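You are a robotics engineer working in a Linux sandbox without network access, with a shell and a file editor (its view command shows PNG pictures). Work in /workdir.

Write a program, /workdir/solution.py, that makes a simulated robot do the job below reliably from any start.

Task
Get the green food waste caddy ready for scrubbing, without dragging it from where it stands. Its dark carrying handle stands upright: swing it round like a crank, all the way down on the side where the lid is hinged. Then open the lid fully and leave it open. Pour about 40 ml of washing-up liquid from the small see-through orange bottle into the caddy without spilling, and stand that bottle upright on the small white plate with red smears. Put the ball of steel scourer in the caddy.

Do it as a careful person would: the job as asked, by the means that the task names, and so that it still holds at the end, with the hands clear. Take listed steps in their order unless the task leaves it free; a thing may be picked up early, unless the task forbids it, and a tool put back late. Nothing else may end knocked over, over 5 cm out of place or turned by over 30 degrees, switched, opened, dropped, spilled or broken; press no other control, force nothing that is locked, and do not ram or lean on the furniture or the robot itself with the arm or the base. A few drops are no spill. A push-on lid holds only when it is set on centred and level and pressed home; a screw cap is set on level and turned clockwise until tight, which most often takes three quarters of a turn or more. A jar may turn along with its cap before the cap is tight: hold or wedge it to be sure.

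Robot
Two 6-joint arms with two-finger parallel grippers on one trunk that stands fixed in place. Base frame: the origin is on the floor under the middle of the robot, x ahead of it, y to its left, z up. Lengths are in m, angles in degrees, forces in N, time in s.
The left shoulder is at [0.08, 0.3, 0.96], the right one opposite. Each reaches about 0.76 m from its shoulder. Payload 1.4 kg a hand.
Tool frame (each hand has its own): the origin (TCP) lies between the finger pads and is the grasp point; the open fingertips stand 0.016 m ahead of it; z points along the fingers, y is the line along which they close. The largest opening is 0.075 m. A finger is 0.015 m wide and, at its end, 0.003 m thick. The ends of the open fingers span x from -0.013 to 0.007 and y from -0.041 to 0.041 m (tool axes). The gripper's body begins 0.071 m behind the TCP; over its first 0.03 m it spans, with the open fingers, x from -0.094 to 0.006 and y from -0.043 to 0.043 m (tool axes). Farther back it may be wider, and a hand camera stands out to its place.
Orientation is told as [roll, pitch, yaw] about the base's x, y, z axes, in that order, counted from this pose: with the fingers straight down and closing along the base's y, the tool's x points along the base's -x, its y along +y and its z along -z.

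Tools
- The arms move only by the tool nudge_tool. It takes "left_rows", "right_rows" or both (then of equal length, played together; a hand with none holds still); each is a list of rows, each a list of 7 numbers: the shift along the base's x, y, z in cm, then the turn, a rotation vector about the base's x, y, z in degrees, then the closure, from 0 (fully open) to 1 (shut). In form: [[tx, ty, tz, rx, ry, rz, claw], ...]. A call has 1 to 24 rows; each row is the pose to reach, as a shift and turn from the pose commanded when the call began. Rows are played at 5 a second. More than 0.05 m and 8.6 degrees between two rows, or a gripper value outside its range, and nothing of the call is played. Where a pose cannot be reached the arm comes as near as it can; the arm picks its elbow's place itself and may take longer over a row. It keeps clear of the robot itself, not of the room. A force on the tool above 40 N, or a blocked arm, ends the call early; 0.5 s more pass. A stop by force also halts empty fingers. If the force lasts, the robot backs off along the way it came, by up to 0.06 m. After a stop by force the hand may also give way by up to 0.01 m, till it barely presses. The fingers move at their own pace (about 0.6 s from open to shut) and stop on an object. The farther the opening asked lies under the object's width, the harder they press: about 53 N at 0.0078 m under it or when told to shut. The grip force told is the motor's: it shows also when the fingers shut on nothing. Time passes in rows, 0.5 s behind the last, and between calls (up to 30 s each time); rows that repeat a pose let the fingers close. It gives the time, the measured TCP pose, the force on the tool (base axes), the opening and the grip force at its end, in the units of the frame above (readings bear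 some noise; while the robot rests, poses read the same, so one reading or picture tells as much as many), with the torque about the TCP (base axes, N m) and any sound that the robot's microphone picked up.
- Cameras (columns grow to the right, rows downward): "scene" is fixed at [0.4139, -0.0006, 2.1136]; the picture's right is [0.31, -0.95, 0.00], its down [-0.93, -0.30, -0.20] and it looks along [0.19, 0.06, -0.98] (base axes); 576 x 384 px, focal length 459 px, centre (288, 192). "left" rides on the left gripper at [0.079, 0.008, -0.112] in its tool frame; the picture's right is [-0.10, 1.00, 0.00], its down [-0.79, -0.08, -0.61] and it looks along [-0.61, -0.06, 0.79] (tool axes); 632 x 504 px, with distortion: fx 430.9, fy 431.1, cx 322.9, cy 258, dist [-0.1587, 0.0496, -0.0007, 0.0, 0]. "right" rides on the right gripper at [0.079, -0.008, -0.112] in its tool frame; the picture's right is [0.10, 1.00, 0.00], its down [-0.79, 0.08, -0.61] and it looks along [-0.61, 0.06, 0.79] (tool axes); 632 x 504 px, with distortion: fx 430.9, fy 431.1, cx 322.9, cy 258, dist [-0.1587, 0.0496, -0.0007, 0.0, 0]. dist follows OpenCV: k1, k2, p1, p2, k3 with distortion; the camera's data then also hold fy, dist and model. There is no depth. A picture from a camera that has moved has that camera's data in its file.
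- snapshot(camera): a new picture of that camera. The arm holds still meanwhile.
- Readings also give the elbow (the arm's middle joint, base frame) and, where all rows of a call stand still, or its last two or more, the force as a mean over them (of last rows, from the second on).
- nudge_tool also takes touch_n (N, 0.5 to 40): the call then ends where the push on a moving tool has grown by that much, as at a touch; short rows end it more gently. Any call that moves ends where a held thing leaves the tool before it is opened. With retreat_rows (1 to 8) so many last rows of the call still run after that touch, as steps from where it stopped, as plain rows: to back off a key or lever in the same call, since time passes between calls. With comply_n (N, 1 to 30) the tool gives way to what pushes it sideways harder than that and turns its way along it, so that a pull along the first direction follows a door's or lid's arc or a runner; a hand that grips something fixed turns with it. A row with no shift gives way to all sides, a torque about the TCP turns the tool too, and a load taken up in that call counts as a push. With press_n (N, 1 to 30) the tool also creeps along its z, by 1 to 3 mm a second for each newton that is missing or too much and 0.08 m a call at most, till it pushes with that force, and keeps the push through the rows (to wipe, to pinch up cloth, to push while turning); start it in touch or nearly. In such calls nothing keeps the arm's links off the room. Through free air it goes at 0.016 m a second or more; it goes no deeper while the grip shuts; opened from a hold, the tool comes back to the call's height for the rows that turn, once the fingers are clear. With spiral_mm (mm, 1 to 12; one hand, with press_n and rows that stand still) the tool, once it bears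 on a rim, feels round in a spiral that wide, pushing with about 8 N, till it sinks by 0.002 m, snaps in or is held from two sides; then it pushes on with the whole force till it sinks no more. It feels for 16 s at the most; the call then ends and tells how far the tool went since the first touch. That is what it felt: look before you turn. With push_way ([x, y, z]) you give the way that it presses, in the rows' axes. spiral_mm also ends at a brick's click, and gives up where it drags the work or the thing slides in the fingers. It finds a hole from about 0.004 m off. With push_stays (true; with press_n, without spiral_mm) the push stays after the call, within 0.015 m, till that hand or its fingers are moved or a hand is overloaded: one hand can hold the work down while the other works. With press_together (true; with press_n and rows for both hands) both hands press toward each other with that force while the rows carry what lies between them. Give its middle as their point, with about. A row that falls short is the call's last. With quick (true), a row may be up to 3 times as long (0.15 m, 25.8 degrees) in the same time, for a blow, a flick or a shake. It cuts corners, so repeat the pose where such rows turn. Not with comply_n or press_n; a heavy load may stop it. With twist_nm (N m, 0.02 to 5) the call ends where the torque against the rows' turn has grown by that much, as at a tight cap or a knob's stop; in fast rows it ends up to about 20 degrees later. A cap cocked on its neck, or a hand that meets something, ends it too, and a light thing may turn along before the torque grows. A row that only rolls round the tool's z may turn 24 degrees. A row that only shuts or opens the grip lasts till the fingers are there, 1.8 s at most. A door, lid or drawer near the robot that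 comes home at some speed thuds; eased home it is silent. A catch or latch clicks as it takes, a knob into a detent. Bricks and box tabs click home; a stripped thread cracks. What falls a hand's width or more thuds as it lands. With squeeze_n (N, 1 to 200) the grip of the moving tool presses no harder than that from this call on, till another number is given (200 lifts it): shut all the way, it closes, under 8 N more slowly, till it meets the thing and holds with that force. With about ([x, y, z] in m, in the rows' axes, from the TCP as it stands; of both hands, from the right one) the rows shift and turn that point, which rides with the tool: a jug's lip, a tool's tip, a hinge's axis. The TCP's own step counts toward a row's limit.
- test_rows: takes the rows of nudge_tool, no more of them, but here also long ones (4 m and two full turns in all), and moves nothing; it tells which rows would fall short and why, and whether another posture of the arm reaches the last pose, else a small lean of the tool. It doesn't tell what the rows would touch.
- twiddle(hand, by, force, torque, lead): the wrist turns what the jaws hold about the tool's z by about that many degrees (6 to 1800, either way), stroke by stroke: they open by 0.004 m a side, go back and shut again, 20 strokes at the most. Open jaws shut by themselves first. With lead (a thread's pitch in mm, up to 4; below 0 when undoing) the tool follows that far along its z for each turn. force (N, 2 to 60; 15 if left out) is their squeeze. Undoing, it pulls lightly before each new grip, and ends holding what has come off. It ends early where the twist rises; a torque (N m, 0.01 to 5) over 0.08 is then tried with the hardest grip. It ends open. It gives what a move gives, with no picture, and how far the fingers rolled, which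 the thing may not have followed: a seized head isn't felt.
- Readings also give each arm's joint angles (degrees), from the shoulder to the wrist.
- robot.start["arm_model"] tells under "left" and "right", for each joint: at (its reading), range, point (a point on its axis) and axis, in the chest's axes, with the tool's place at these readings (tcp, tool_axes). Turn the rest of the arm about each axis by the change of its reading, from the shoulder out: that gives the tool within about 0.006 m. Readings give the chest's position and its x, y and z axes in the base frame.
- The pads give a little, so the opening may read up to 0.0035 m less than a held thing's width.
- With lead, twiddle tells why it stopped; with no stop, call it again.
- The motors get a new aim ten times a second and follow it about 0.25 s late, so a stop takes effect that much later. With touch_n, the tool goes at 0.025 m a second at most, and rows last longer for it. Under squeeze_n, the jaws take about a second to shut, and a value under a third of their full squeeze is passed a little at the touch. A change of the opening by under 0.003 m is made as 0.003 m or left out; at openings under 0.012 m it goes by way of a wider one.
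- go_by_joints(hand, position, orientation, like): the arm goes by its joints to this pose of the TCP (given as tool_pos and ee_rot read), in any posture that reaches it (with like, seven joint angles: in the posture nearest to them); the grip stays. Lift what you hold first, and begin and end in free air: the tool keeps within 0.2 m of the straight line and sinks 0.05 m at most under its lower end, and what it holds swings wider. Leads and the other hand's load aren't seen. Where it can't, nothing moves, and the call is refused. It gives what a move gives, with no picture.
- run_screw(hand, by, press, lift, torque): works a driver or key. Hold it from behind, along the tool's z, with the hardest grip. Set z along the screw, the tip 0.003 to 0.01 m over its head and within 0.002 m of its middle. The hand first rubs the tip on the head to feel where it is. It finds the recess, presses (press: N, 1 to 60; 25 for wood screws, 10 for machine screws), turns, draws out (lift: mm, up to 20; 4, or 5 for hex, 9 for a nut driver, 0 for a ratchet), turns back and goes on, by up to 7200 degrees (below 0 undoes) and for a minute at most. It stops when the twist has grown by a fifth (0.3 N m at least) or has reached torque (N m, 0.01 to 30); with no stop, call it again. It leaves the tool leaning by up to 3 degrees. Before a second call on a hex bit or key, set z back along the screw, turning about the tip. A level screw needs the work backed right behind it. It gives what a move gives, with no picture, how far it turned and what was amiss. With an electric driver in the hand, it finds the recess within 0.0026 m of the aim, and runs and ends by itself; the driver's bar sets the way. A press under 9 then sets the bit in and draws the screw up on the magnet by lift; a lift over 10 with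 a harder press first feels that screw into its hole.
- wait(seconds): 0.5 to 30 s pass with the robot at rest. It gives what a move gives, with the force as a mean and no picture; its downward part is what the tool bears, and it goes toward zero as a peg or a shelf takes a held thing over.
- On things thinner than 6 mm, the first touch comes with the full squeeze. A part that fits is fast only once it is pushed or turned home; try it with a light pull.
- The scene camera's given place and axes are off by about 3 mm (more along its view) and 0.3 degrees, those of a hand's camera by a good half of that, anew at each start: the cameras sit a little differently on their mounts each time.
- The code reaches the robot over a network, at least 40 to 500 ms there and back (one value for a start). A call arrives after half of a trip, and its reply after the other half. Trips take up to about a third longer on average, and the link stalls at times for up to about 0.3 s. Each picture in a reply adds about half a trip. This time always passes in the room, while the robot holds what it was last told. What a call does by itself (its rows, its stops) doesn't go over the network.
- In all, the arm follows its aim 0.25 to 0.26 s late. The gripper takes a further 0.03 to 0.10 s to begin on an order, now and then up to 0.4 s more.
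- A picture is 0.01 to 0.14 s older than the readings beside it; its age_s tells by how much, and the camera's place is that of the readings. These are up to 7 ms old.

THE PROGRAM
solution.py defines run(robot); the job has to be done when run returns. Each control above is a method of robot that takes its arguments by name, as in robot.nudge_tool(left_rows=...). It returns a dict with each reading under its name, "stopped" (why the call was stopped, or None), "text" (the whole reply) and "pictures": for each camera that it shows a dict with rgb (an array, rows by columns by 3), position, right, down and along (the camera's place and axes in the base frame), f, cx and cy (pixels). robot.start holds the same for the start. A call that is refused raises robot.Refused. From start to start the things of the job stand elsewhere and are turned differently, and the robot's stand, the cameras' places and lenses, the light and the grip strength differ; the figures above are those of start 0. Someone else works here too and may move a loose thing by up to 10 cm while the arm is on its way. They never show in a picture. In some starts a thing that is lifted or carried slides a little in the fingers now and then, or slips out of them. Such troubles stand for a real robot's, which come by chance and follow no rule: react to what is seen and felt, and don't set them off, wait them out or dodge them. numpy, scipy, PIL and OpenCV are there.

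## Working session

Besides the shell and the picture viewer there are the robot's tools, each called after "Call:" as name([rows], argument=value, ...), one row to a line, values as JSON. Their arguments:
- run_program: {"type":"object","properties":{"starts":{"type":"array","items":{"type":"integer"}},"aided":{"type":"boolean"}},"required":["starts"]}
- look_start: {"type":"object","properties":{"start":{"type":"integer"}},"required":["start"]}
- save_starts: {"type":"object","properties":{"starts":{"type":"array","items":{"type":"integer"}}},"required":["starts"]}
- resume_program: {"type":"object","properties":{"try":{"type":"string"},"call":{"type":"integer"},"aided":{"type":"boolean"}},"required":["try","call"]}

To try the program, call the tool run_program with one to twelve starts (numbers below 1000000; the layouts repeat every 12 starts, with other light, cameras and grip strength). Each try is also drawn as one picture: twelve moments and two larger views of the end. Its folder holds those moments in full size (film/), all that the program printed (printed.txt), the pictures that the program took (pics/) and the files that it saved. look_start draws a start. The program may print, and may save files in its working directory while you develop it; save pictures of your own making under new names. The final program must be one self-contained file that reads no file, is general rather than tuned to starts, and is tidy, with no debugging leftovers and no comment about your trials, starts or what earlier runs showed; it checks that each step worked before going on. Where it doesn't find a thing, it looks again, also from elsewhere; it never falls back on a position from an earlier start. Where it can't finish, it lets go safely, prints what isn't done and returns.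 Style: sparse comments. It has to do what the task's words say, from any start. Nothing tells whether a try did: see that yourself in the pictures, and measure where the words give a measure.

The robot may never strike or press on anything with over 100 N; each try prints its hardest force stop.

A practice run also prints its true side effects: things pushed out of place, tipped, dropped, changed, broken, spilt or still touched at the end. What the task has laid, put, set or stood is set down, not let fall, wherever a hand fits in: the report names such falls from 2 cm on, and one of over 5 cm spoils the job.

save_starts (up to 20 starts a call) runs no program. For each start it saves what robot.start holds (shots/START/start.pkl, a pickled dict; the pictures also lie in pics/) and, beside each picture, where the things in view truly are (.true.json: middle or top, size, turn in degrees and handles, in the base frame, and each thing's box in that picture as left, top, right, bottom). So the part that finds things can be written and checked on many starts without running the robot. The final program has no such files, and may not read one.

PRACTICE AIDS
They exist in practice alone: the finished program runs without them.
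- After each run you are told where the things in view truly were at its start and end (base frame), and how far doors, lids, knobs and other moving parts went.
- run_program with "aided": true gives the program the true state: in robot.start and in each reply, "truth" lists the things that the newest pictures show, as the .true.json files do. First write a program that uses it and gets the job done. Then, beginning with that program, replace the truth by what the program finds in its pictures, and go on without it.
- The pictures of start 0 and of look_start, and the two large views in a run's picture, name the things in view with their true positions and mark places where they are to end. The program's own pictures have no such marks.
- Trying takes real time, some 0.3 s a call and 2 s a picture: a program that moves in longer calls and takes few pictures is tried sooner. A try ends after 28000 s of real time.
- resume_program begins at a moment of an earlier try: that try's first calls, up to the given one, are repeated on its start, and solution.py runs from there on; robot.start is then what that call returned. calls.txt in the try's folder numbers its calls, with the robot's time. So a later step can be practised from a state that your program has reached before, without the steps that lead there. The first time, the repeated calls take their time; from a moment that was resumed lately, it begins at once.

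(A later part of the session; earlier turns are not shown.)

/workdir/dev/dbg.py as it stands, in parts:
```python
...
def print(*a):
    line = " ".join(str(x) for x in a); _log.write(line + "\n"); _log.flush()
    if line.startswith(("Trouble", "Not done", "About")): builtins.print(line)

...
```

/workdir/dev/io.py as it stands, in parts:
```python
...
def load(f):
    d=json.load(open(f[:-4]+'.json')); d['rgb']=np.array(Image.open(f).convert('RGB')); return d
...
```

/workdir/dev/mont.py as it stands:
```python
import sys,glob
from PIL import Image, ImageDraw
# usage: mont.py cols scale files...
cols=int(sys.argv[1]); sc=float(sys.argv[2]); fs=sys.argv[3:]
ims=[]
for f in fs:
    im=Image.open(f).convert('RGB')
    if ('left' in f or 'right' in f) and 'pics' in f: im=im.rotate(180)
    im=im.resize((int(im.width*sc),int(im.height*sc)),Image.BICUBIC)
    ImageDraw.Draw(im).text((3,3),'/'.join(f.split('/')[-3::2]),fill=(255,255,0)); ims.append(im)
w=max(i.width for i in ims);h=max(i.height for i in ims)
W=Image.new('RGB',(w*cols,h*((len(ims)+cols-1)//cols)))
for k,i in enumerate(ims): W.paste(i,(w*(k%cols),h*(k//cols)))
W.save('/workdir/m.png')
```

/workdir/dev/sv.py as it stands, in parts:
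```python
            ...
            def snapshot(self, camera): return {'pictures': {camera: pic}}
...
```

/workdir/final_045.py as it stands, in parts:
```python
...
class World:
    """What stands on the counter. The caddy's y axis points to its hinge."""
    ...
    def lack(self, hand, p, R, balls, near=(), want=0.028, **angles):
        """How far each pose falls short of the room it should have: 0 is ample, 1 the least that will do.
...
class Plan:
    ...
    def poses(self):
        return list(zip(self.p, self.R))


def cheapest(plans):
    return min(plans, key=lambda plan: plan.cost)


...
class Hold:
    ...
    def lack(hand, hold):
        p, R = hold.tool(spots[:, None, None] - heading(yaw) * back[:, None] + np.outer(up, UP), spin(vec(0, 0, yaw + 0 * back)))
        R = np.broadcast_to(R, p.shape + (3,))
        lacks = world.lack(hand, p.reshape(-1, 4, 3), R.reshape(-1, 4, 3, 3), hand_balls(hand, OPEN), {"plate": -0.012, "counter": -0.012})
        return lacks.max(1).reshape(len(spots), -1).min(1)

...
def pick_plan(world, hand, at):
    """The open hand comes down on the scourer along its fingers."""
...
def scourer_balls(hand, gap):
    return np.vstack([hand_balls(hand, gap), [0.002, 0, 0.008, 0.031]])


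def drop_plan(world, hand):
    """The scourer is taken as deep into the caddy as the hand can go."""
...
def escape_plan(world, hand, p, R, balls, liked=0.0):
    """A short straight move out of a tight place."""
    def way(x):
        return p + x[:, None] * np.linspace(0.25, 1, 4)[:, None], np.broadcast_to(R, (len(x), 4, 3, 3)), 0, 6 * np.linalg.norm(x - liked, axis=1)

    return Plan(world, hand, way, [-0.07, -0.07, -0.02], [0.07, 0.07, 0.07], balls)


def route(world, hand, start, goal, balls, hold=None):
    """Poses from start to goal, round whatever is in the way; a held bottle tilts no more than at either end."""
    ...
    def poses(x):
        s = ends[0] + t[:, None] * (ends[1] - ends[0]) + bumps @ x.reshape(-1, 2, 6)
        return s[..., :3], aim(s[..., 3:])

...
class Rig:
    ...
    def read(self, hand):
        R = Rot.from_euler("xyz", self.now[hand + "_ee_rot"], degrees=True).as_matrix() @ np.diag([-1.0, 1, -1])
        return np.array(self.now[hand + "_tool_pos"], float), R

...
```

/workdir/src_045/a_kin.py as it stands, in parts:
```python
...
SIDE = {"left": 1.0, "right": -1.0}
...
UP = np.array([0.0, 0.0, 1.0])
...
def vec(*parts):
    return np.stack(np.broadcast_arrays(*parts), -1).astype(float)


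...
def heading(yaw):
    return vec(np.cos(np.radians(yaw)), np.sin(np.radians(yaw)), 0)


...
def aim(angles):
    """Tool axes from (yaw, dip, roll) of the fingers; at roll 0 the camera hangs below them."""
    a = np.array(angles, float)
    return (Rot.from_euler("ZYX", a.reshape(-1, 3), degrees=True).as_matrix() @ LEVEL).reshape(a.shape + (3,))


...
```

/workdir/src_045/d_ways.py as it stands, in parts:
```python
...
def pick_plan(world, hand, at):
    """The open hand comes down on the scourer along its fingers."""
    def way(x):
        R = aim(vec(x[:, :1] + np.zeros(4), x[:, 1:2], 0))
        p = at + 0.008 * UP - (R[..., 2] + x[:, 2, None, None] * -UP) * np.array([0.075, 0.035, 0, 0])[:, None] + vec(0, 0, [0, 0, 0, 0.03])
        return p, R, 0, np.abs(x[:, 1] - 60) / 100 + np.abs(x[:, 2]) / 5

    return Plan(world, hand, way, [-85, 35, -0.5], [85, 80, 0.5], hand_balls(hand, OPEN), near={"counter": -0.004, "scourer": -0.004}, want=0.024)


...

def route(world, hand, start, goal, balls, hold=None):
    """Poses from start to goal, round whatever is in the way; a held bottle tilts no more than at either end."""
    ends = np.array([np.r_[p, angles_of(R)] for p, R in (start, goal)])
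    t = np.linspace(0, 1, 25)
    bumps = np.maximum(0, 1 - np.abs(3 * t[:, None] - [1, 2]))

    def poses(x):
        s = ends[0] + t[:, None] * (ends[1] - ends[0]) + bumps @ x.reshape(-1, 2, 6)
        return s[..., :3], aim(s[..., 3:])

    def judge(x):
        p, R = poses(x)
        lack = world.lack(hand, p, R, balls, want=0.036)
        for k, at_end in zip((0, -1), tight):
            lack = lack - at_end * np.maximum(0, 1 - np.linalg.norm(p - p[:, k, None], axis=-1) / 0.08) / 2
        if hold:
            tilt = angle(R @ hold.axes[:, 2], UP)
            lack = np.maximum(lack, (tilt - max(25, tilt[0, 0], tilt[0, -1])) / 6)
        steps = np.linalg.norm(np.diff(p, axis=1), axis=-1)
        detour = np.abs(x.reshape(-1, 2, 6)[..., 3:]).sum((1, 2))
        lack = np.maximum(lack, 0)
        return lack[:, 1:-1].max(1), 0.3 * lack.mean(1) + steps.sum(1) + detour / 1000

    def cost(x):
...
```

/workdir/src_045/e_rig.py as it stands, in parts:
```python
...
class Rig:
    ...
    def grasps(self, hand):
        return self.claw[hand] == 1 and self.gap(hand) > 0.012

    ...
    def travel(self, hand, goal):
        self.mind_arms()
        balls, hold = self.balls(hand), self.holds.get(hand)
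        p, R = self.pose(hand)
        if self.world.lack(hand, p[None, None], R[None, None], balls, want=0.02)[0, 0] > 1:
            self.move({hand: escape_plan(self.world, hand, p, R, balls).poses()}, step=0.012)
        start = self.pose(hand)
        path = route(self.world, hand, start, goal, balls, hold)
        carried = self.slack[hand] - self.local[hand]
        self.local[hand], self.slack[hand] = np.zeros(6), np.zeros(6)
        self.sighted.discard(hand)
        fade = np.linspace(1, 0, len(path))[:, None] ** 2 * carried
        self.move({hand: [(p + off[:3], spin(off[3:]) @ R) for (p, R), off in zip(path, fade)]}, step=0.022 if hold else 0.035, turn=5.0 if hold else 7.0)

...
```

Call:
resume_program(try="045_start131", call=155, aided=true)

```text
start 131: the program ran to its end; ended at 310 s after 26 calls; force stops 0; side effects: none; picture: runs/046_start131/film.png
truly, at the start (base frame, m): food waste caddy handle middle [0.513, 0.016, 1.105], turned to 0.0 degrees (shut -94.0, open 94.0); food waste caddy lid middle [0.512, 0.015, 1.065], turned to -0.0 degrees (shut 0.0, open 108.0); washing-up liquid bottle middle [0.587, -0.231, 0.969], turned -161.0 degrees; food waste caddy middle [0.512, 0.016, 0.979], turned -6.0 degrees; side plate middle [0.419, -0.277, 0.91], turned 176.0 degrees; steel scourer middle [0.492, 0.201, 0.912], turned 137.0 degrees
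truly, at the end (base frame, m): food waste caddy handle middle [0.519, 0.089, 1.025], turned to -94.0 degrees (shut -94.0, open 94.0); food waste caddy lid middle [0.519, 0.112, 1.126], turned to 108.0 degrees (shut 0.0, open 108.0); washing-up liquid bottle middle [0.426, -0.275, 0.976], turned -128.0 degrees; food waste caddy middle [0.515, 0.014, 0.979], turned -3.0 degrees; side plate middle [0.419, -0.277, 0.91], turned 176.0 degrees; steel scourer middle [0.548, 0.015, 0.916], turned -141.0 degrees; clear soap dispenser middle [0.708, -0.291, 0.972], turned -70.0 degrees; crumpled paper towel middle [0.701, -0.367, 0.918], its own corners [[0.655, -0.313, 0.9], [0.757, -0.404, 0.892], [0.775, -0.369, 0.9], [0.665, -0.304, 0.902]], 55% lying open; soap pump middle [0.703, -0.296, 1.056], slid to -0.0 (shut 0.0, open 0.009); scouring powder canister middle [0.717, -0.195, 1.013], turned -18.0 degrees; powder lid middle [0.717, -0.195, 1.124], turned -18.0 degrees
truly, parts that move: food waste caddy handle turns from -94 (shut) to 94 (open) degrees: 0 at the start, -94 to 0 on the way, -94 at the end; food waste caddy lid turns from 0 (shut) to 108 (open) degrees: -0 at the start, -0 to 108 on the way, 108 at the end; soap pump slides from 0 (shut) to 9 (open) mm: -0 at the start, -0 to -0 on the way, -0 at the end
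```

```bash
cd /workdir; cat runs/046_start131/log.txt; grep -v true runs/046_start131/moves.txt
```

```text
  glance {'pla': [417, -275], 'bot': [422, -276], 'can': [713, -195]}
#1 t266 l cad ok sup 0.76 n 220 surp 2.3 x [ 8.6  0.3 -7.7 -1.   2.9  0.8] own [ 93.9 106.7] sd [2.  1.9 2.2]
#2 t266 r cad ok sup 0.80 n 56 surp 0.9 x [-1.8 -3.9 -3.7 -1.9  0.7  0.6] own [ 94.  106.7] sd [6.3 4.3 4. ]
#3 t266 survey sup 0.80 cad [512.8  14.1] yaw -2.4 own [ 94.  106.7]
plans: pick l 0.00; pick r 1.44
plans: drop l 0.00; drop l 0.00; drop l 0.00
route [[ 451.9  198.2  995.3]
 [ 422.5  205.7  996.4]
 [ 393.2  213.1  997.6]
 [ 363.8  220.5  998.7]
 [ 348.8  201.4 1018. ]
 [ 348.1  155.7 1055.4]
 [ 347.5  109.9 1092.9]
 [ 346.9   64.2 1130.3]
 [ 364.8   37.2 1145.6]
 [ 401.3   29.  1138.8]
 [ 437.8   20.9 1132.1]
 [ 474.3   12.7 1125.3]] [[-75.9  57.3  -2.6]
 [-51.5  53.7  -3.8]
 [-33.2  50.3  -4.6]
 [-33.4  47.7  -3.9]
 [-28.6  44.2  -3.9]
 [ -8.7  37.9  -6.3]]
#4 t296 l cad ok sup 0.82 n 206 surp 1.5 x [ 1.8  2.1  8.9 -0.6 -0.5  0.7] own [ 93.8 106.7] sd [0.8 0.5 0.2]
heard t303 thud
plans: escape l 0.38
  glance {'pla': [417, -276], 'bot': [422, -276], 'can': [713, -195]}
#5 t309 survey sup 0.83 cad [512.8  14.1] yaw -2.4 own [ 95.6 106.7]
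1 snap scene #1
2 snap left #1
3 snap right #2
4 snap left #4
5 272.2 nudge_tool l n3 cmd [ 240.  300. 1128.] [-25.1  46.9  -0. ] read [ 240.  300. 1128.] [-25.1  46.9  -0. ] F [0.7, 1.3, 1.2] gap 75.1
6 274.8 nudge_tool l n9 cmd [485. 238. 976.] [-83.3  58.9  -4.5] read [483. 239. 976.] [-82.3  58.4  -3.9] F [-8.5, -0.5, -3.8] gap 75.1
7 snap left #4
8 277.1 nudge_tool l n3 cmd [488. 211. 942.] [-83.2  59.   -4.4] read [488. 213. 945.] [-82.2  58.6  -3.1] F [-6.5, 0.7, -1.5] gap 75.1
9 278.2 nudge_tool l n1 cmd [488. 210. 939.] [-83.2  59.   -4.4] read [488. 211. 943.] [-82.1  58.5  -3.1] F [-5.4, 1.4, -1.2] gap 75.1
10 snap left #4
11 280.2 nudge_tool l n3 cmd [491. 189. 909.] [-83.2  59.1  -4.3] read [492. 189. 916.] [-82.2  58.6  -2.9] F [0.5, 1.2, 2.3] gap 75.1
12 281.3 nudge_tool l n1 cmd [490. 191. 905.] [-83.2  59.1  -4.3] read [492. 190. 914.] [-81.9  58.6  -2.8] F [3.7, 0.2, 3.9] gap 75.1
13 282.3 nudge_tool l n1 cmd [488. 192. 903.] [-83.2  59.1  -4.3] read [492. 190. 914.] [-81.3  58.4  -2.1] F [4.8, 0.3, 5.5] gap 75.1
14 285.6 nudge_tool l n3 cmd [488. 192. 903.] [-83.2  59.1  -4.3] read [486. 190. 914.] [-82.8  58.2  -4.4] F [0.2, 0.1, 3.5] gap 47.6
15 287.0 nudge_tool l n2 cmd [489. 191. 933.] [-83.2  59.1  -4.3] read [488. 190. 934.] [-83.   58.6  -4.4] F [-2.3, -0.2, -1.1] gap 47.6
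16 289.8 nudge_tool l n6 cmd [469. 198. 995.] [-83.   58.6  -4.4] read [467. 196. 987.] [-84.8  59.   -6.7] F [-0.5, -1.0, -2.7] gap 47.6
17 296.3 nudge_tool l n21 cmd [ 498.   10. 1111.] [ 7.5 34.1 -7.2] read [ 495.    8. 1114.] [ 6.7 34.2 -7.4] F [-7.1, 9.9, -8.8] gap 45.9
18 snap scene #4
19 snap left #4
20 299.1 nudge_tool l n3 cmd [ 507.   13. 1093.] [ 7.8 33.7 -7.9] read [ 505.   11. 1084.] [ 8.3 34.7 -6.8] F [3.9, -6.0, 1.9] gap 45.9
21 300.6 nudge_tool l n3 cmd [ 513.   13. 1066.] [ 7.8 33.7 -7.9] read [ 512.   12. 1060.] [ 8.6 34.4 -7.1] F [4.2, -5.6, 3.2] gap 45.9
22 301.7 nudge_tool l n1 cmd [ 515.   15. 1072.] [ 7.8 33.7 -7.9] read [ 514.   14. 1066.] [ 8.7 34.1 -7.3] F [-3.2, 2.1, -4.6] gap 45.9
23 303.3 nudge_tool l n3 cmd [ 515.   15. 1072.] [ 7.8 33.7 -7.9] read [ 515.   14. 1066.] [ 8.4 34.2 -7.2] F [0.0, 0.1, -1.2] gap 74.8
24 305.2 nudge_tool l n5 cmd [ 501.   13. 1126.] [ 7.8 33.7 -7.9] read [ 500.   15. 1129.] [ 7.3 33.7 -8.3] F [-7.3, 8.3, -7.4] gap 74.8
25 309.1 nudge_tool l n12 cmd [ 244.  300. 1126.] [-25.1  48.3  -2.1] read [ 247.  301. 1125.] [-24.3  48.7  -1.9] F [0.5, -1.8, -2.6] gap 74.8
26 snap scene #5
```

```bash
cd /workdir; grep -l "held thing left\|scourer slipped" runs/*/printed.txt; grep -h "held thing left" runs/*/printed.txt | head; ls runs | wc -l
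python3 - <<'E'
import glob,re
for f in sorted(glob.glob('runs/04[0-2]_*/moves.txt')+glob.glob('runs/03[89]_*/moves.txt')):
    L=[l for l in open(f) if 'nudge_tool' in l]
    g=[(int(l.split()[0]),float(l.split('gap')[-1])) for l in L]
    s=[x for x in g[-22:] if 30<x[1]<60]
    print(f[5:18],[b for a,b in s])
E
```

```text
runs/020_start49/printed.txt
runs/023_start52/printed.txt
runs/035_start56/printed.txt
runs/038_start75/printed.txt
runs/038_start78/printed.txt
runs/045_start122/printed.txt
runs/045_start131/printed.txt
Trouble: a move was stopped: stopped in row 9 (right hand): the held thing left the tool; the commanded pose is now the measured one
Trouble: a move was stopped: stopped in row 10 (right hand): the held thing left the tool; the commanded pose is now the measured one
Trouble: a move was stopped: stopped in row 10 (right hand): the held thing left the tool; the commanded pose is now the measured one
Trouble: a move was stopped: stopped in row 2 (right hand): the held thing left the tool; the commanded pose is now the measured one
Trouble: a move was stopped: stopped in row 18 (right hand): the held thing left the tool; the commanded pose is now the measured one
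Trouble: a move was stopped: stopped in row 4 (left hand): the held thing left the tool; the commanded pose is now the measured one
Trouble: a move was stopped: stopped in row 10 (left hand): the held thing left the tool; the commanded pose is now the measured one
149
038_start72/m [58.0, 58.0, 58.0, 58.0, 58.0, 58.0, 58.0, 58.0, 58.0]
038_start73/m [48.3, 48.3, 48.3, 48.3, 48.3, 48.3, 48.3]
038_start74/m [59.8, 59.8, 59.8, 59.6, 59.6, 59.6, 59.6, 59.6, 59.6]
038_start75/m [59.9, 59.9, 59.9, 59.9, 59.9, 59.9, 59.9, 59.9, 59.9]
038_start76/m [49.9, 49.9, 49.9, 49.9, 49.9, 49.9, 49.9]
038_start77/m [58.7, 58.7, 58.7, 58.0, 58.0, 58.0, 58.0]
038_start78/m []
038_start79/m [52.5, 52.5, 52.5, 52.5, 52.5, 52.5, 52.5, 52.5]
038_start80/m [54.7, 54.7, 54.7, 54.7, 54.7, 54.7, 54.7]
038_start81/m [53.6, 53.6, 53.6, 53.6, 53.6, 53.6, 53.6, 53.6, 53.6]
038_start82/m []
038_start83/m [51.8, 51.8, 51.8, 51.8, 51.8, 51.8, 51.8]
039_start84/m [53.4, 53.4, 53.4, 53.4, 53.4, 53.4, 53.4, 53.4, 53.4]
039_start85/m []
039_start86/m [51.2, 51.2, 51.2, 51.2, 51.2, 51.2, 51.2]
039_start87/m [58.1, 58.1, 58.1, 58.1, 58.1, 58.1, 58.1]
039_start88/m [50.6, 50.6, 50.6, 50.6, 50.6, 50.6, 50.6]
039_start89/m [57.9, 57.9, 57.9, 57.9, 57.9, 57.9, 57.9, 57.9]
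039_start90/m [57.8, 57.8, 57.8, 57.8, 57.8, 57.8]
039_start91/m [52.1, 52.1, 52.1, 52.1, 52.1, 52.1, 52.1]
039_start92/m []
039_start93/m [54.8, 54.8, 54.8, 54.8, 54.8, 54.8, 54.8]
039_start94/m []
039_start95/m [52.1, 52.1, 52.1, 51.6, 51.6, 51.6, 51.6, 51.6]
040_start100/ [51.2, 51.2, 51.2, 51.2, 51.2, 51.2]
040_start101/ [57.9, 57.9, 57.9, 57.9, 57.9, 57.9, 57.9]
040_start102/ [57.7, 57.7, 57.7, 57.7, 57.7, 57.7]
040_start103/ [53.8, 53.8, 53.8, 53.8, 53.8, 53.8, 53.8, 53.8, 53.8]
040_start104/ [57.9, 57.9, 57.9, 57.9, 57.9, 57.9, 57.9, 57.9, 57.9]
040_start105/ [54.6, 54.6, 54.6, 54.6, 54.3, 54.3, 54.3, 54.3, 54.3]
040_start106/ []
040_start107/ [51.7, 51.7, 51.7, 51.7, 51.7, 51.7, 51.7, 51.7]
040_start96/m [57.9, 57.9, 57.9, 57.9, 57.9, 57.9, 57.9, 57.9, 57.9]
040_start97/m [50.6, 50.6, 50.6, 47.9, 47.9, 47.9, 47.9, 47.9, 47.9]
040_start98/m []
040_start99/m [58.8, 58.8, 58.8, 58.8, 58.8, 58.8, 58.8, 58.8]
041_start96/m []
042_start108/ [51.7, 51.7, 51.7, 51.7, 51.7, 51.7, 51.7]
042_start109/ [50.0, 50.0, 50.0, 50.0, 50.0, 50.0, 50.0]
042_start110/ [57.7, 57.7, 57.7, 57.7, 57.7, 57.7, 57.7]
042_start111/ [58.5, 58.5, 58.5, 58.5, 58.5, 58.5, 58.5, 58.5, 58.5]
042_start112/ [51.2, 51.2, 51.2, 51.2, 51.2, 51.2, 51.2]
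042_start113/ [57.9, 57.9, 57.9, 57.9, 57.9, 57.9, 57.9]
042_start114/ [54.8, 54.8, 54.8, 54.8, 54.8, 54.8]
042_start115/ [54.0, 54.0, 54.0, 54.0, 54.0, 54.0, 54.0]
042_start116/ [55.6, 55.3, 55.3, 55.3, 55.3, 55.3, 55.3, 55.3]
042_start117/ [48.0, 48.0, 48.0, 48.0, 48.0, 48.0, 48.0, 48.0, 48.0]
042_start118/ [52.8, 52.8, 52.8, 52.8, 52.8, 52.8, 52.8]
042_start119/ [47.9, 47.9, 47.9, 47.6, 47.6, 47.6, 47.6, 47.6]
```

```bash
cd /workdir; cat > solution.py <<'E'
def run(robot):
    print(robot.start["text"][:900])
    for cam in ("left", "scene"):
        r = robot.snapshot(camera=cam)
        print([ (t["name"], t.get("middle")) for t in r.get("truth", []) if "scour" in t["name"]])
E
```

```text
(no output)
```

Call:
resume_program(try="045_start131", call=171, aided=true)

```text
start 131: the program ran to its end; ended at 292 s after 2 calls; force stops 0; side effects: scourer is still touched; picture: runs/047_start131/film.png
truly, at the start (base frame, m): food waste caddy handle middle [0.513, 0.016, 1.105], turned to 0.0 degrees (shut -94.0, open 94.0); food waste caddy lid middle [0.512, 0.015, 1.065], turned to -0.0 degrees (shut 0.0, open 108.0); washing-up liquid bottle middle [0.587, -0.231, 0.969], turned -161.0 degrees; food waste caddy middle [0.512, 0.016, 0.979], turned -6.0 degrees; side plate middle [0.419, -0.277, 0.91], turned 176.0 degrees; steel scourer middle [0.492, 0.201, 0.912], turned 137.0 degrees
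truly, at the end (base frame, m): food waste caddy handle middle [0.519, 0.089, 1.025], turned to -94.0 degrees (shut -94.0, open 94.0); food waste caddy lid middle [0.519, 0.112, 1.126], turned to 108.0 degrees (shut 0.0, open 108.0); washing-up liquid bottle middle [0.426, -0.275, 0.976], turned -128.0 degrees; food waste caddy middle [0.515, 0.014, 0.979], turned -3.0 degrees; side plate middle [0.419, -0.277, 0.91], turned 176.0 degrees; steel scourer middle [0.46, 0.211, 0.986], turned 124.0 degrees; coffee pot middle [0.79, 0.34, 1.0], turned -120.0 degrees
truly, parts that move: food waste caddy handle turns from -94 (shut) to 94 (open) degrees: 0 at the start, -94 to 0 on the way, -94 at the end; food waste caddy lid turns from 0 (shut) to 108 (open) degrees: -0 at the start, -0 to 108 on the way, 108 at the end; soap pump slides from 0 (shut) to 9 (open) mm: -0 at the start, -0 to -0 on the way, -0 at the end
time_s: 291.1
left_tool_pos: [0.4628, 0.196, 0.988]
left_ee_rot: [-4.4, -32.0, -77.7]
left_contact_force: [-1.0, 0.0, -3.2]
left_moment: [-0.01, -0.05, 0.01]
left_finger_gap: 0.0456
left_gripper_force: 15.0
left_joint angles: [7.3, 29.3, 0.0, 66.5, 77.1, 58.4, -69.7]
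left_elbow: [0.2081, 0.281, 1.1899]
right_tool_pos: [0.2452, -0.2987, 1.1262]
right_ee_rot: [-1.7, -42.2, 27.1]
right_contact_force: [-0.8, 1.6, -2.3]
right_moment: [-0.02, -0.02, -0.07]
right_finger_gap: 0.0751
right_gripper_force: 0.0
right_joint angles: [-15.1, -32.7, 0.0, 97.8, 79.9, 64.6, -33.4]
right_elbow: [-0.0582, -0.268, 1.182]
left joints allow a turn about the tool's z of: [40.0, -190.0]
chest position: [-0.0001, 0.0, 0.96]
chest axes: [[1.0, 0.0, 0.0], [0.0, 1.0, 0.0], [0.0, 0.0, 1.0]]
[('steel scourer', None)]
[('steel scourer', None)]
```

Call:
resume_program(try="045_start122", call=239, aided=true)

```text
start 122: the program ran to its end; ended at 335 s after 2 calls; force stops 0; side effects: scourer is still touched; picture: runs/048_start122/film.png
truly, at the start (base frame, m): food waste caddy handle middle [0.678, 0.026, 1.105], turned to 0.0 degrees (shut -94.0, open 94.0); food waste caddy lid middle [0.679, 0.026, 1.065], turned to -0.0 degrees (shut 0.0, open 108.0); washing-up liquid bottle middle [0.657, -0.205, 0.969], turned -58.0 degrees; food waste caddy middle [0.678, 0.025, 0.979], turned 119.0 degrees; side plate middle [0.459, -0.243, 0.91], turned 15.0 degrees; steel scourer middle [0.524, 0.172, 0.912], turned -121.0 degrees; left pan cupboard door middle [0.402, 0.484, 0.51], turned to 0.0 degrees (shut 0.0, open 108.0)
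truly, at the end (base frame, m): food waste caddy handle middle [0.612, -0.012, 1.025], turned to -94.0 degrees (shut -94.0, open 94.0); food waste caddy lid middle [0.591, -0.023, 1.126], turned to 108.0 degrees (shut 0.0, open 108.0); washing-up liquid bottle middle [0.448, -0.241, 0.976], turned -111.0 degrees; food waste caddy middle [0.679, 0.021, 0.979], turned 117.0 degrees; side plate middle [0.459, -0.243, 0.91], turned 15.0 degrees; steel scourer middle [0.662, 0.077, 1.142], turned 179.0 degrees; powder lid middle [0.767, -0.145, 1.124], turned -18.0 degrees; scouring powder canister middle [0.767, -0.145, 1.013], turned -18.0 degrees; soap pump middle [0.753, -0.246, 1.056], slid to -0.0 (shut 0.0, open 0.009); clear soap dispenser middle [0.758, -0.241, 0.972], turned -70.0 degrees; coffee pot middle [0.84, 0.39, 1.0], turned -120.0 degrees
truly, parts that move: food waste caddy handle turns from -94 (shut) to 94 (open) degrees: 0 at the start, -94 to 0 on the way, -94 at the end; food waste caddy lid turns from 0 (shut) to 108 (open) degrees: -0 at the start, -0 to 108 on the way, 108 at the end; left pan cupboard door turns from 0 (shut) to 108 (open) degrees: 0 at the start, 0 to 0 on the way, 0 at the end; soap pump slides from 0 (shut) to 9 (open) mm: -0 at the start, -0 to -0 on the way, -0 at the end; right pan cupboard door turns from 0 (shut) to 108 (open) degrees: 0 at the start, 0 to 0 on the way, 0 at the end
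taken
[('steel scourer', None), ('scouring powder canister', None)]
[('steel scourer', None), ('scouring powder canister', None)]
```

```bash
cd /workdir; ls runs/047_start131/pics runs/048_start122/pics; python3 dev/mont.py 3 0.66 runs/047_start131/pics/*[1-9]_left.png runs/048_start122/pics/*[1-9]_left.png $(ls runs/045_start122/pics/*_left.png | awk -F/ '$4>"258" && $4<"290"' | head -4)
```

```text
runs/047_start131/pics:
208_left.json
208_left.png
209_scene.json
209_scene.png

runs/048_start122/pics:
276_left.json
276_left.png
277_left.json
277_left.png
278_scene.json
278_scene.png
```

View /workdir/m.png

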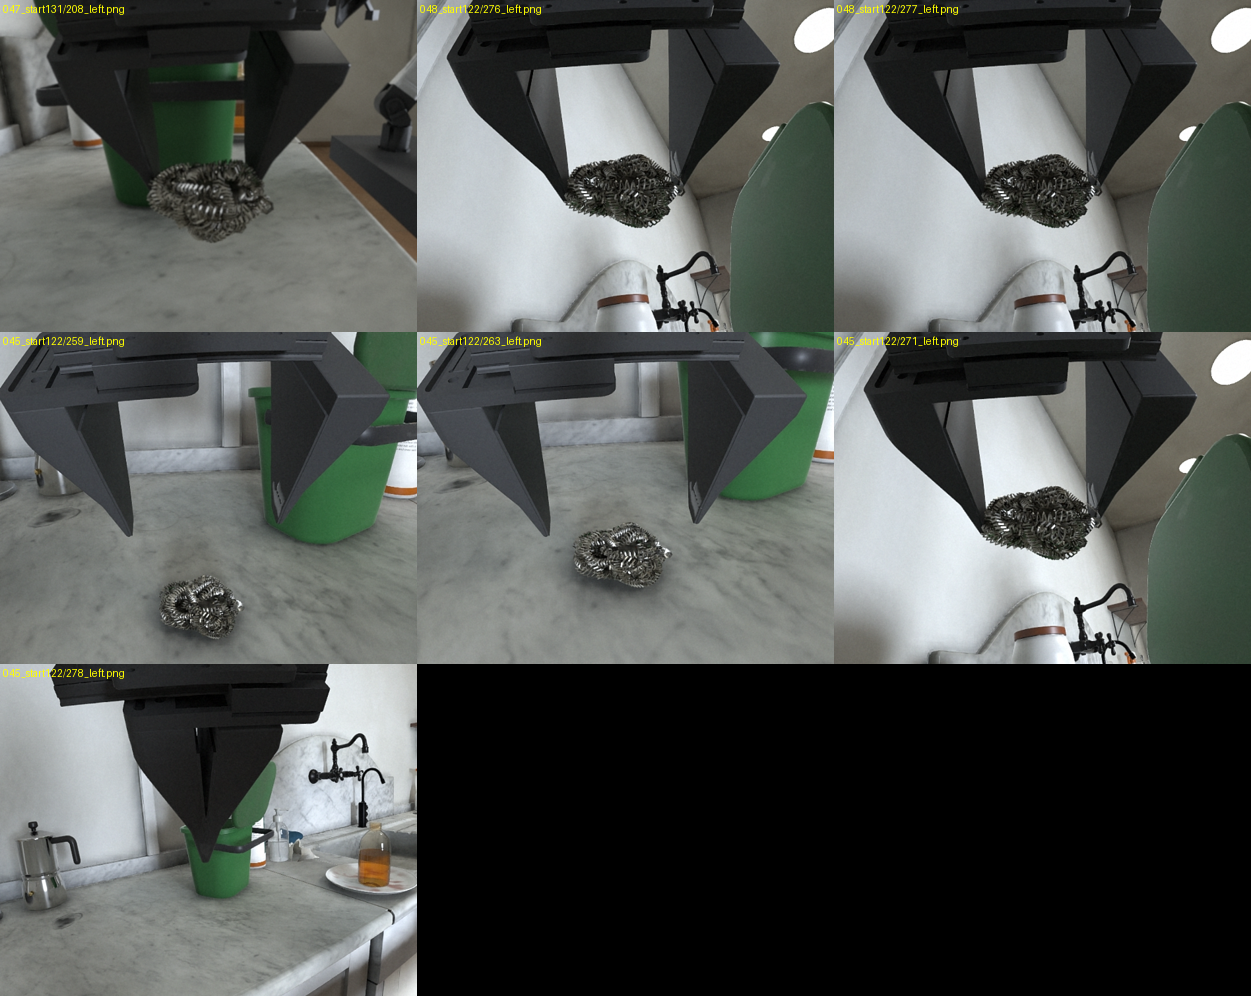

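```bash
cd /workdir; cat final_045.py > solution.py; cat dev/sv.py; sed -n '/^def aim/,/^def /p;/^def heading/,/^def /p;/^def vec/,/^def /p' src/a_kin.py; cat > t14.py <<'E'
import glob, pickle, sys, numpy as np
exec(open('/workdir/dev/sv.py').read()) if False else exec("".join(open(f).read() for f in sorted(glob.glob('/workdir/src/*.py'))))
np.set_printoptions(suppress=True, precision=0, linewidth=200)
import inspect
for run in sorted(glob.glob('runs/042_*'), key=lambda r: int(r.split('start')[1]) % 12):
    S = pickle.load(open(run + '/states.pkl', 'rb'))
    W = None
    for k in sorted(S):
        d, w, h = pickle.loads(S[k])
        if 'scourer' in w['things'] and d['bottle_stands'] and d['poured'] > 30 and not h: W = w
    world = World(); world.__dict__.update(W)
    at = world.things['scourer']
    plan = cheapest(pick_plan(world, hand, at + 0.012 * UP) for hand in SIDE); hand = plan.hand
    del world.things['scourer']
    balls = scourer_balls(hand, 0.052); p, R = plan.poses()[3]
    if world.lack(hand, p[None, None], R[None, None], balls, want=0.02)[0, 0] > 1:
        p, R = escape_plan(world, hand, p, R, balls).poses()[-1]
    drop = drop_plan(world, hand)
    extra = {'loose': True} if 'loose' in route.__code__.co_varnames else {}
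    path = route(world, hand, (p, R), drop.poses()[0], balls, **extra)
    P = np.array([q for q, _ in path]); Rs = np.array([S for _, S in path])
    print(int(run.split('start')[1]) % 12, hand, 'at', 1e3 * at[:2], 'cad', 1e3 * world.origin[:2], 'pick', plan.x[:2], '%.2f' % plan.lack, 'from', 1e3 * p, 'drop', drop.x[:3], 1e3 * drop.p[0], 'minx %.0f maxz %.0f len %.0f lack %.2f' % (1e3 * P[:, 0].min(), 1e3 * P[:, 2].max(), 1e3 * np.linalg.norm(np.diff(P, axis=0), axis=1).sum(), world.lack(hand, P[None], Rs[None], balls, want=0.036)[0, 2:-2].max()))
E
python3 t14.py
```

```text
import sys, re, glob, pickle, json, os, time
exec(''.join(open(f).read() for f in sorted(glob.glob('/workdir/src/*.py'))))
from PIL import Image
np.set_printoptions(suppress=True, precision=1, linewidth=200)
def loadpic(f):
    d = json.load(open(f[:-4] + '.json')); d['rgb'] = np.array(Image.open(f).convert('RGB')); return d
def cases(run, kind='cad'):
    D = '/workdir/runs/%s/' % run; states = pickle.load(open(D + 'states.pkl', 'rb')); gap = {'left': .075, 'right': .075}
    pics = [f for f in sorted(glob.glob(D + 'pics/*.png')) if not os.path.basename(f).startswith('000')]; k = 0
    for l in open(D + 'moves.txt'):
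        for h, g in re.findall(r' ([lr]) n\d+ cmd.*? gap ([\d.]+)', l): gap['left' if h == 'l' else 'right'] = float(g) / 1000
        m = re.match(r'(\d+) snap (\w+) #(\d+)', l)
        if not m: continue
        f = pics[k]; k += 1; cam = m.group(2); assert cam in f, (f, l)
        if not glob.glob(D + 'fit%03d_%s*' % (int(m.group(3)), cam[0] + kind if cam != 'scene' else kind)): continue
        j = Job.__new__(Job); d, w, h = pickle.loads(states[int(m.group(1))]); j.__dict__.update(d); j.world = World(); j.world.__dict__.update(w)
        j.holds = {a: Hold(v[0], v[1], None if v[2] is False else v[2]) for a, v in h.items()}; pic = loadpic(f)
        class R:
            def snapshot(self, camera): return {'pictures': {camera: pic}}
        j.robot = R(); j.now = {a + '_finger_gap': g for a, g in gap.items()}
        if cam != 'scene':
            rd = hand_view(pic, cam, gap[cam], 0, lambda *p: p).read; j.read = lambda hand, rd=rd: rd
        yield int(m.group(3)), cam, j, f
_b = best; last = [None]
def best(fits):
    last[0] = _b(fits); return last[0]
if __name__ == '__main__':
    for run in sys.argv[1:]:
        out = []
        for n, cam, j, f in cases(run):
            w = j.world; fresh = cam not in j.sighted
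            r = j.sight_caddy(cam, handle=10 if 1 < abs(w.handle) < 85 else 1, lid=6 if 1 < w.lid < 100 else 0, needed=False); ft = last[0]
            out.append('%d%s:%d%s' % (n, '*' * fresh, 100 * ft.support, '' if r else '!') + ('(%d)' % len(ft.hits) if len(ft.hits) < 80 else ''))
        print(run, ' '.join(out))
def vec(*parts):
    return np.stack(np.broadcast_arrays(*parts), -1).astype(float)


def apply(R, v):
def heading(yaw):
    return vec(np.cos(np.radians(yaw)), np.sin(np.radians(yaw)), 0)


def angle(a, b):
def aim(angles):
    """Tool axes from (yaw, dip, roll) of the fingers; at roll 0 the camera hangs below them."""
    a = np.array(angles, float)
    return (Rot.from_euler("ZYX", a.reshape(-1, 3), degrees=True).as_matrix() @ LEVEL).reshape(a.shape + (3,))


def angles_of(R):
0 left at [511. 329.] cad [687. 134.] pick [-1. 60.] 0.00 from [511. 329. 950.] drop [-24.  23.  -5.] [ 662.  146. 1125.] minx 515 maxz 1141 len 325 lack 0.00
1 left at [512. 196.] cad [530.  23.] pick [-0. 60.] 0.00 from [512. 196. 950.] drop [-30.  38.   6.] [ 518.   28. 1115.] minx 493 maxz 1139 len 308 lack 0.00
2 left at [522. 181.] cad [681.  21.] pick [-8. 60.] 0.00 from [522. 181. 950.] drop [-69.  -1.   1.] [ 665.   90. 1131.] minx 528 maxz 1131 len 258 lack 0.00
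3 left at [566. 273.] cad [543.  53.] pick [27. 60.] 0.00 from [566. 273. 950.] drop [-77.  13.   0.] [ 542.  110. 1138.] minx 523 maxz 1138 len 264 lack 0.00
4 left at [505. 263.] cad [599.  10.] pick [-60.  60.] 0.00 from [505. 263. 950.] drop [-26.  31.  -0.] [ 571.   21. 1121.] minx 474 maxz 1144 len 343 lack 0.00
5 left at [400. 237.] cad [517.  29.] pick [-77.  60.] 0.00 from [400. 237. 950.] drop [-45.  42.   3.] [ 499.   45. 1126.] minx 401 maxz 1136 len 313 lack 0.00
6 left at [571. 190.] cad [626. -17.] pick [34. 60.] 0.00 from [571. 190. 950.] drop [-16.  23.  -2.] [ 581.   -3. 1134.] minx 551 maxz 1134 len 321 lack 0.00
7 left at [540. 268.] cad [632.  96.] pick [-65.  57.] 0.00 from [540. 268. 950.] drop [29.  2. 56.] [ 565.   47. 1172.] minx 390 maxz 1172 len 584 lack 0.00
8 left at [490. 273.] cad [563.  46.] pick [ 3. 60.] 0.00 from [490. 273. 950.] drop [26. 10. 19.] [ 534.   25. 1145.] minx 357 maxz 1163 len 528 lack 0.00
9 left at [533. 202.] cad [505.  -6.] pick [23. 60.] 0.00 from [533. 202. 950.] drop [-52.  40.   5.] [ 489.   14. 1126.] minx 458 maxz 1139 len 318 lack 0.00
10 left at [476. 325.] cad [502.  95.] pick [-32.  60.] 0.00 from [476. 325. 950.] drop [-49.  49.   9.] [ 491.  106. 1116.] minx 419 maxz 1141 len 332 lack 0.00
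11 left at [491. 189.] cad [507.  15.] pick [-83.  52.] 0.00 from [491. 189. 950.] drop [ 7. 33. -3.] [ 483.   14. 1123.] minx 330 maxz 1171 len 480 lack 0.08
```

```bash
cd /workdir; python3 - <<'E'
import re
p='src/d_ways.py'; s=open(p).read()
s=s.replace('''    """The open hand comes down on the scourer along its fingers."""
    def way(x):
        R = aim(vec(x[:, :1] + np.zeros(4), x[:, 1:2], 0))
        p = at + 0.008 * UP - (R[..., 2] + x[:, 2, None, None] * -UP) * np.array([0.075, 0.035, 0, 0])[:, None] + vec(0, 0, [0, 0, 0, 0.03])
''','''    """The open hand comes down on the scourer along its fingers, so that it sits in the middle of the pads."""
    def way(x):
        R = aim(vec(x[:, :1] + np.zeros(4), x[:, 1:2], 0))
        p = at + 0.008 * UP - 0.006 * heading(x[:, :1]) + vec(0, 0, [0, 0, 0, 0.03])
        p = p - (R[..., 2] - x[:, 2, None, None] * UP) * np.array([0.075, 0.035, 0, 0])[:, None]
''')
s=s.replace('''def route(world, hand, start, goal, balls, hold=None):
    """Poses from start to goal, round whatever is in the way; a held bottle tilts no more than at either end."""
''','''def route(world, hand, start, goal, balls, hold=None, loose=False):
    """Poses from start to goal, round whatever is in the way.

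    A held bottle tilts no more than at either end; a `loose` load comes no nearer to the counter's edge than at either end.
    """
''')
s=s.replace('''        steps = np.linalg.norm(np.diff(p, axis=1), axis=-1)
''','''        if loose:
            lack = np.maximum(lack, 0.95 * np.tanh((ends[:, 0].min() - p[..., 0]) / 0.035))
        steps = np.linalg.norm(np.diff(p, axis=1), axis=-1)
''')
open(p,'w').write(s)
p='src/e_rig.py'; s=open(p).read()
s=s.replace("path = route(self.world, hand, start, goal, balls, hold)","path = route(self.world, hand, start, goal, balls, hold, self.grasps(hand) and not hold)")
open(p,'w').write(s)
E
python3 t14.py; python3 t14.py >/dev/null; grep -n "def free_spot" -A25 src/d_ways.py
```

```text
0 left at [511. 329.] cad [687. 134.] pick [-1. 60.] 0.00 from [505. 329. 950.] drop [-24.  23.  -5.] [ 662.  146. 1125.] minx 509 maxz 1137 len 323 lack 0.00
1 left at [512. 196.] cad [530.  23.] pick [-63.  60.] 0.00 from [509. 201. 950.] drop [-30.  38.   6.] [ 518.   28. 1115.] minx 510 maxz 1140 len 312 lack 0.00
2 left at [522. 181.] cad [681.  21.] pick [-8. 60.] 0.00 from [516. 182. 950.] drop [-69.  -1.   1.] [ 665.   90. 1131.] minx 519 maxz 1131 len 269 lack 0.00
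3 left at [566. 273.] cad [543.  53.] pick [-27.  60.] 0.00 from [560. 276. 950.] drop [-77.  13.   0.] [ 542.  110. 1138.] minx 542 maxz 1138 len 275 lack 0.00
4 left at [505. 263.] cad [599.  10.] pick [-60.  60.] 0.00 from [502. 268. 950.] drop [-26.  31.  -0.] [ 571.   21. 1121.] minx 505 maxz 1144 len 340 lack 0.00
5 left at [400. 237.] cad [517.  29.] pick [-23.  60.] 0.00 from [394. 240. 950.] drop [-45.  42.   3.] [ 499.   45. 1126.] minx 399 maxz 1136 len 306 lack 0.00
6 left at [571. 190.] cad [626. -17.] pick [-39.  60.] 0.00 from [566. 194. 950.] drop [-16.  23.  -2.] [ 581.   -3. 1134.] minx 564 maxz 1142 len 331 lack 0.04
7 left at [540. 268.] cad [632.  96.] pick [-46.  60.] 0.00 from [536. 273. 950.] drop [29.  2. 56.] [ 565.   47. 1172.] minx 529 maxz 1298 len 577 lack 0.17
8 left at [490. 273.] cad [563.  46.] pick [17. 60.] 0.00 from [484. 271. 950.] drop [23. 11. 19.] [ 533.   24. 1146.] minx 377 maxz 1146 len 422 lack 0.88
9 left at [533. 202.] cad [505.  -6.] pick [-49.  60.] 0.00 from [529. 207. 950.] drop [-41.  42.  11.] [ 499.   -1. 1108.] minx 499 maxz 1135 len 310 lack 0.29
10 left at [476. 325.] cad [502.  95.] pick [-62.  60.] 0.00 from [473. 330. 950.] drop [-44.  49.   8.] [ 485.  108. 1122.] minx 474 maxz 1145 len 332 lack 0.00
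11 left at [491. 189.] cad [507.  15.] pick [-82.  55.] 0.00 from [490. 195. 950.] drop [ 6. 32. -6.] [ 481.   11. 1124.] minx 379 maxz 1124 len 355 lack 0.85
195:def free_spot(world, hand, hold, users, near):
196-    """A place on the counter, among the things on it, where a hand can stand the bottle and one of the users can take it again."""
197-    known = np.vstack([world.origin + 0.02 * ROUND, near, world.clutter, world.things.get("scourer", near), world.things.get("plate", near) + 0.065 * ROUND])
198-    spots = vec(*np.meshgrid(*(np.arange(lo, hi, 0.014) for lo, hi in zip(known.min(0)[:2], known.max(0)[:2]))), TOP).reshape(-1, 3)
199-    spots = np.vstack([spots[outside(spots[:, :2], known[:, :2]) < 0.015], [*near[:2], TOP]])
200-    room = world.distances(spots[:, None] + np.outer([0.01, 0.06, 0.11, 0.16], UP))
201-    room = np.min([d for name, d in room.items() if name != "counter"], (0, 2))
202-    spots, cramped = spots[room > 0.046], (0.06 - room[room > 0.046]) / 0.015
203-    yaw, back, up = np.arange(-80.0, 81, 8)[:, None], np.array([0, 0, 0.05, 0.1]), np.array([0.06, 0, 0.007, 0.03])
204-
205-    def lack(hand, hold):
206-        p, R = hold.tool(spots[:, None, None] - heading(yaw) * back[:, None] + np.outer(up, UP), spin(vec(0, 0, yaw + 0 * back)))
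207-        R = np.broadcast_to(R, p.shape + (3,))
208-        lacks = world.lack(hand, p.reshape(-1, 4, 3), R.reshape(-1, 4, 3, 3), hand_balls(hand, OPEN), {"plate": -0.012, "counter": -0.012})
209-        return lacks.max(1).reshape(len(spots), -1).min(1)
210-
211-    worst = np.maximum(lack(hand, hold), np.min([lack(user, USUAL_HOLD) for user in users], 0)) if users and len(spots) else np.ones(1)
212-    if worst.min() >= 1:
213-        raise Failed("there is no free spot for the bottle")
214-    return spots[np.argmin(np.maximum(worst, cramped) + np.linalg.norm(spots - near, axis=1))]
215-
216-
217-def pick_plan(world, hand, at):
218-    """The open hand comes down on the scourer along its fingers, so that it sits in the middle of the pads."""
219-    def way(x):
220-        R = aim(vec(x[:, :1] + np.zeros(4), x[:, 1:2], 0))
```

```bash
cd /workdir; python3 - <<'E'
p='src/d_ways.py'; s=open(p).read()
s=s.replace('''        if loose:
            lack = np.maximum(lack, 0.95 * np.tanh((ends[:, 0].min() - p[..., 0]) / 0.035))
        steps''','''        steps''')
s=s.replace('''        lack = np.maximum(lack, 0)
        return lack[:, 1:-1].max(1), 0.3 * lack.mean(1) + steps.sum(1) + detour / 1000
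''','''        overhang = loose * (ends[:, 0].min() - p[..., 0]).max(1)
        lack = np.maximum(lack, np.minimum(overhang / 0.035, 0.7)[:, None])
        return lack[:, 1:-1].max(1), 0.3 * lack.mean(1) + steps.sum(1) + detour / 1000 + 15 * overhang
''')
open(p,'w').write(s)
E
sed -i 's/^for run in sorted(glob.glob(.runs\/042_\*.)/search.calls = int(sys.argv[2]) if len(sys.argv) > 2 else 0\nfor run in sorted(glob.glob("runs\/%s_*" % sys.argv[1])/' t14.py; python3 t14.py 042 | cut -c1-170 & python3 t14.py 040 77 > t14.out 2>&1; wait; cat t14.out | cut -c1-170
```

```text
0 left at [511. 329.] cad [687. 134.] pick [-1. 60.] 0.00 from [505. 329. 950.] drop [-24.  23.  -5.] [ 662.  146. 1125.] minx 510 maxz 1136 len 315 lack 0.00
1 left at [512. 196.] cad [530.  23.] pick [-63.  60.] 0.00 from [509. 201. 950.] drop [-30.  38.   6.] [ 518.   28. 1115.] minx 511 maxz 1140 len 305 lack 0.12
2 left at [522. 181.] cad [681.  21.] pick [-8. 60.] 0.00 from [516. 182. 950.] drop [-69.  -1.   1.] [ 665.   90. 1131.] minx 521 maxz 1131 len 269 lack 0.00
3 left at [566. 273.] cad [543.  53.] pick [-27.  60.] 0.00 from [560. 276. 950.] drop [-77.  13.   0.] [ 542.  110. 1138.] minx 542 maxz 1138 len 264 lack 0.00
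4 left at [505. 263.] cad [599.  10.] pick [-60.  60.] 0.00 from [502. 268. 950.] drop [-26.  31.  -0.] [ 571.   21. 1121.] minx 503 maxz 1144 len 335 lack 0.01
5 left at [400. 237.] cad [517.  29.] pick [-23.  60.] 0.00 from [394. 240. 950.] drop [-45.  42.   3.] [ 499.   45. 1126.] minx 400 maxz 1143 len 320 lack 0.00
6 left at [571. 190.] cad [626. -17.] pick [-39.  60.] 0.00 from [566. 194. 950.] drop [-16.  23.  -2.] [ 581.   -3. 1134.] minx 566 maxz 1140 len 318 lack 0.04
7 left at [540. 268.] cad [632.  96.] pick [-46.  60.] 0.00 from [536. 273. 950.] drop [29.  2. 56.] [ 565.   47. 1172.] minx 536 maxz 1298 len 590 lack 0.27
8 left at [490. 273.] cad [563.  46.] pick [17. 60.] 0.00 from [484. 271. 950.] drop [23. 11. 19.] [ 533.   24. 1146.] minx 486 maxz 1281 len 670 lack 0.02
9 left at [533. 202.] cad [505.  -6.] pick [-49.  60.] 0.00 from [529. 207. 950.] drop [-41.  42.  11.] [ 499.   -1. 1108.] minx 499 maxz 1135 len 342 lack 0.22
10 left at [476. 325.] cad [502.  95.] pick [-62.  60.] 0.00 from [473. 330. 950.] drop [-44.  49.   8.] [ 485.  108. 1122.] minx 475 maxz 1145 len 330 lack 0.00
11 left at [491. 189.] cad [507.  15.] pick [-82.  55.] 0.00 from [490. 195. 950.] drop [ 6. 32. -6.] [ 481.   11. 1124.] minx 481 maxz 1266 len 661 lack 0.48
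0 left at [508. 334.] cad [688. 134.] pick [-14.  60.] 0.00 from [502. 335. 950.] drop [-25.  25.  -5.] [ 635.  160. 1139.] minx 509 maxz 1139 len 290 lack 0.00
1 left at [515. 194.] cad [532.  24.] pick [-67.  60.] 0.00 from [512. 200. 950.] drop [-56.  37.   3.] [ 521.   38. 1120.] minx 515 maxz 1140 len 290 lack 0.00
2 left at [518. 175.] cad [678.  20.] pick [-39.  60.] 0.00 from [513. 179. 950.] drop [-68.  -2.  -4.] [ 663.   78. 1133.] minx 517 maxz 1133 len 273 lack 0.00
3 left at [571. 273.] cad [549.  49.] pick [-24.  60.] 0.00 from [565. 276. 950.] drop [-84.  12.   1.] [ 550.   79. 1126.] minx 550 maxz 1143 len 318 lack 0.00
4 left at [506. 257.] cad [597.  -3.] pick [-50.  60.] 0.00 from [502. 261. 950.] drop [-27.  32.  -0.] [ 554.   18. 1133.] minx 504 maxz 1143 len 312 lack 0.00
5 left at [399. 233.] cad [514.  20.] pick [43. 60.] 0.00 from [394. 229. 950.] drop [-59.  38.   2.] [ 508.   30. 1112.] minx 402 maxz 1138 len 348 lack 0.04
6 left at [581. 194.] cad [640.  -4.] pick [-30.  60.] 0.00 from [576. 197. 950.] drop [-20.  22.  -2.] [ 607.    8. 1130.] minx 577 maxz 1134 len 319 lack 0.00
7 left at [532. 266.] cad [620.  92.] pick [-54.  59.] 0.00 from [529. 271. 950.] drop [27.  4. 60.] [ 549.   39. 1171.] minx 534 maxz 1293 len 611 lack 0.64
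8 left at [490. 274.] cad [561.  50.] pick [ 3. 60.] 0.00 from [484. 274. 950.] drop [26. 10. 12.] [ 519.   16. 1142.] minx 496 maxz 1278 len 738 lack 0.25
9 left at [529. 198.] cad [501. -15.] pick [-7. 60.] 0.00 from [523. 198. 950.] drop [-35.  41.   5.] [ 463.   10. 1143.] minx 463 maxz 1143 len 303 lack 0.00
10 left at [476. 321.] cad [507.  90.] pick [ 1. 60.] 0.00 from [470. 321. 950.] drop [-51.  47.   8.] [ 500.   96. 1109.] minx 471 maxz 1136 len 331 lack 0.15
11 left at [494. 190.] cad [511.  10.] pick [-81.  57.] 0.00 from [493. 196. 950.] drop [ 4. 33. -6.] [ 499.    9. 1114.] minx 430 maxz 1260 len 650 lack 0.66
```

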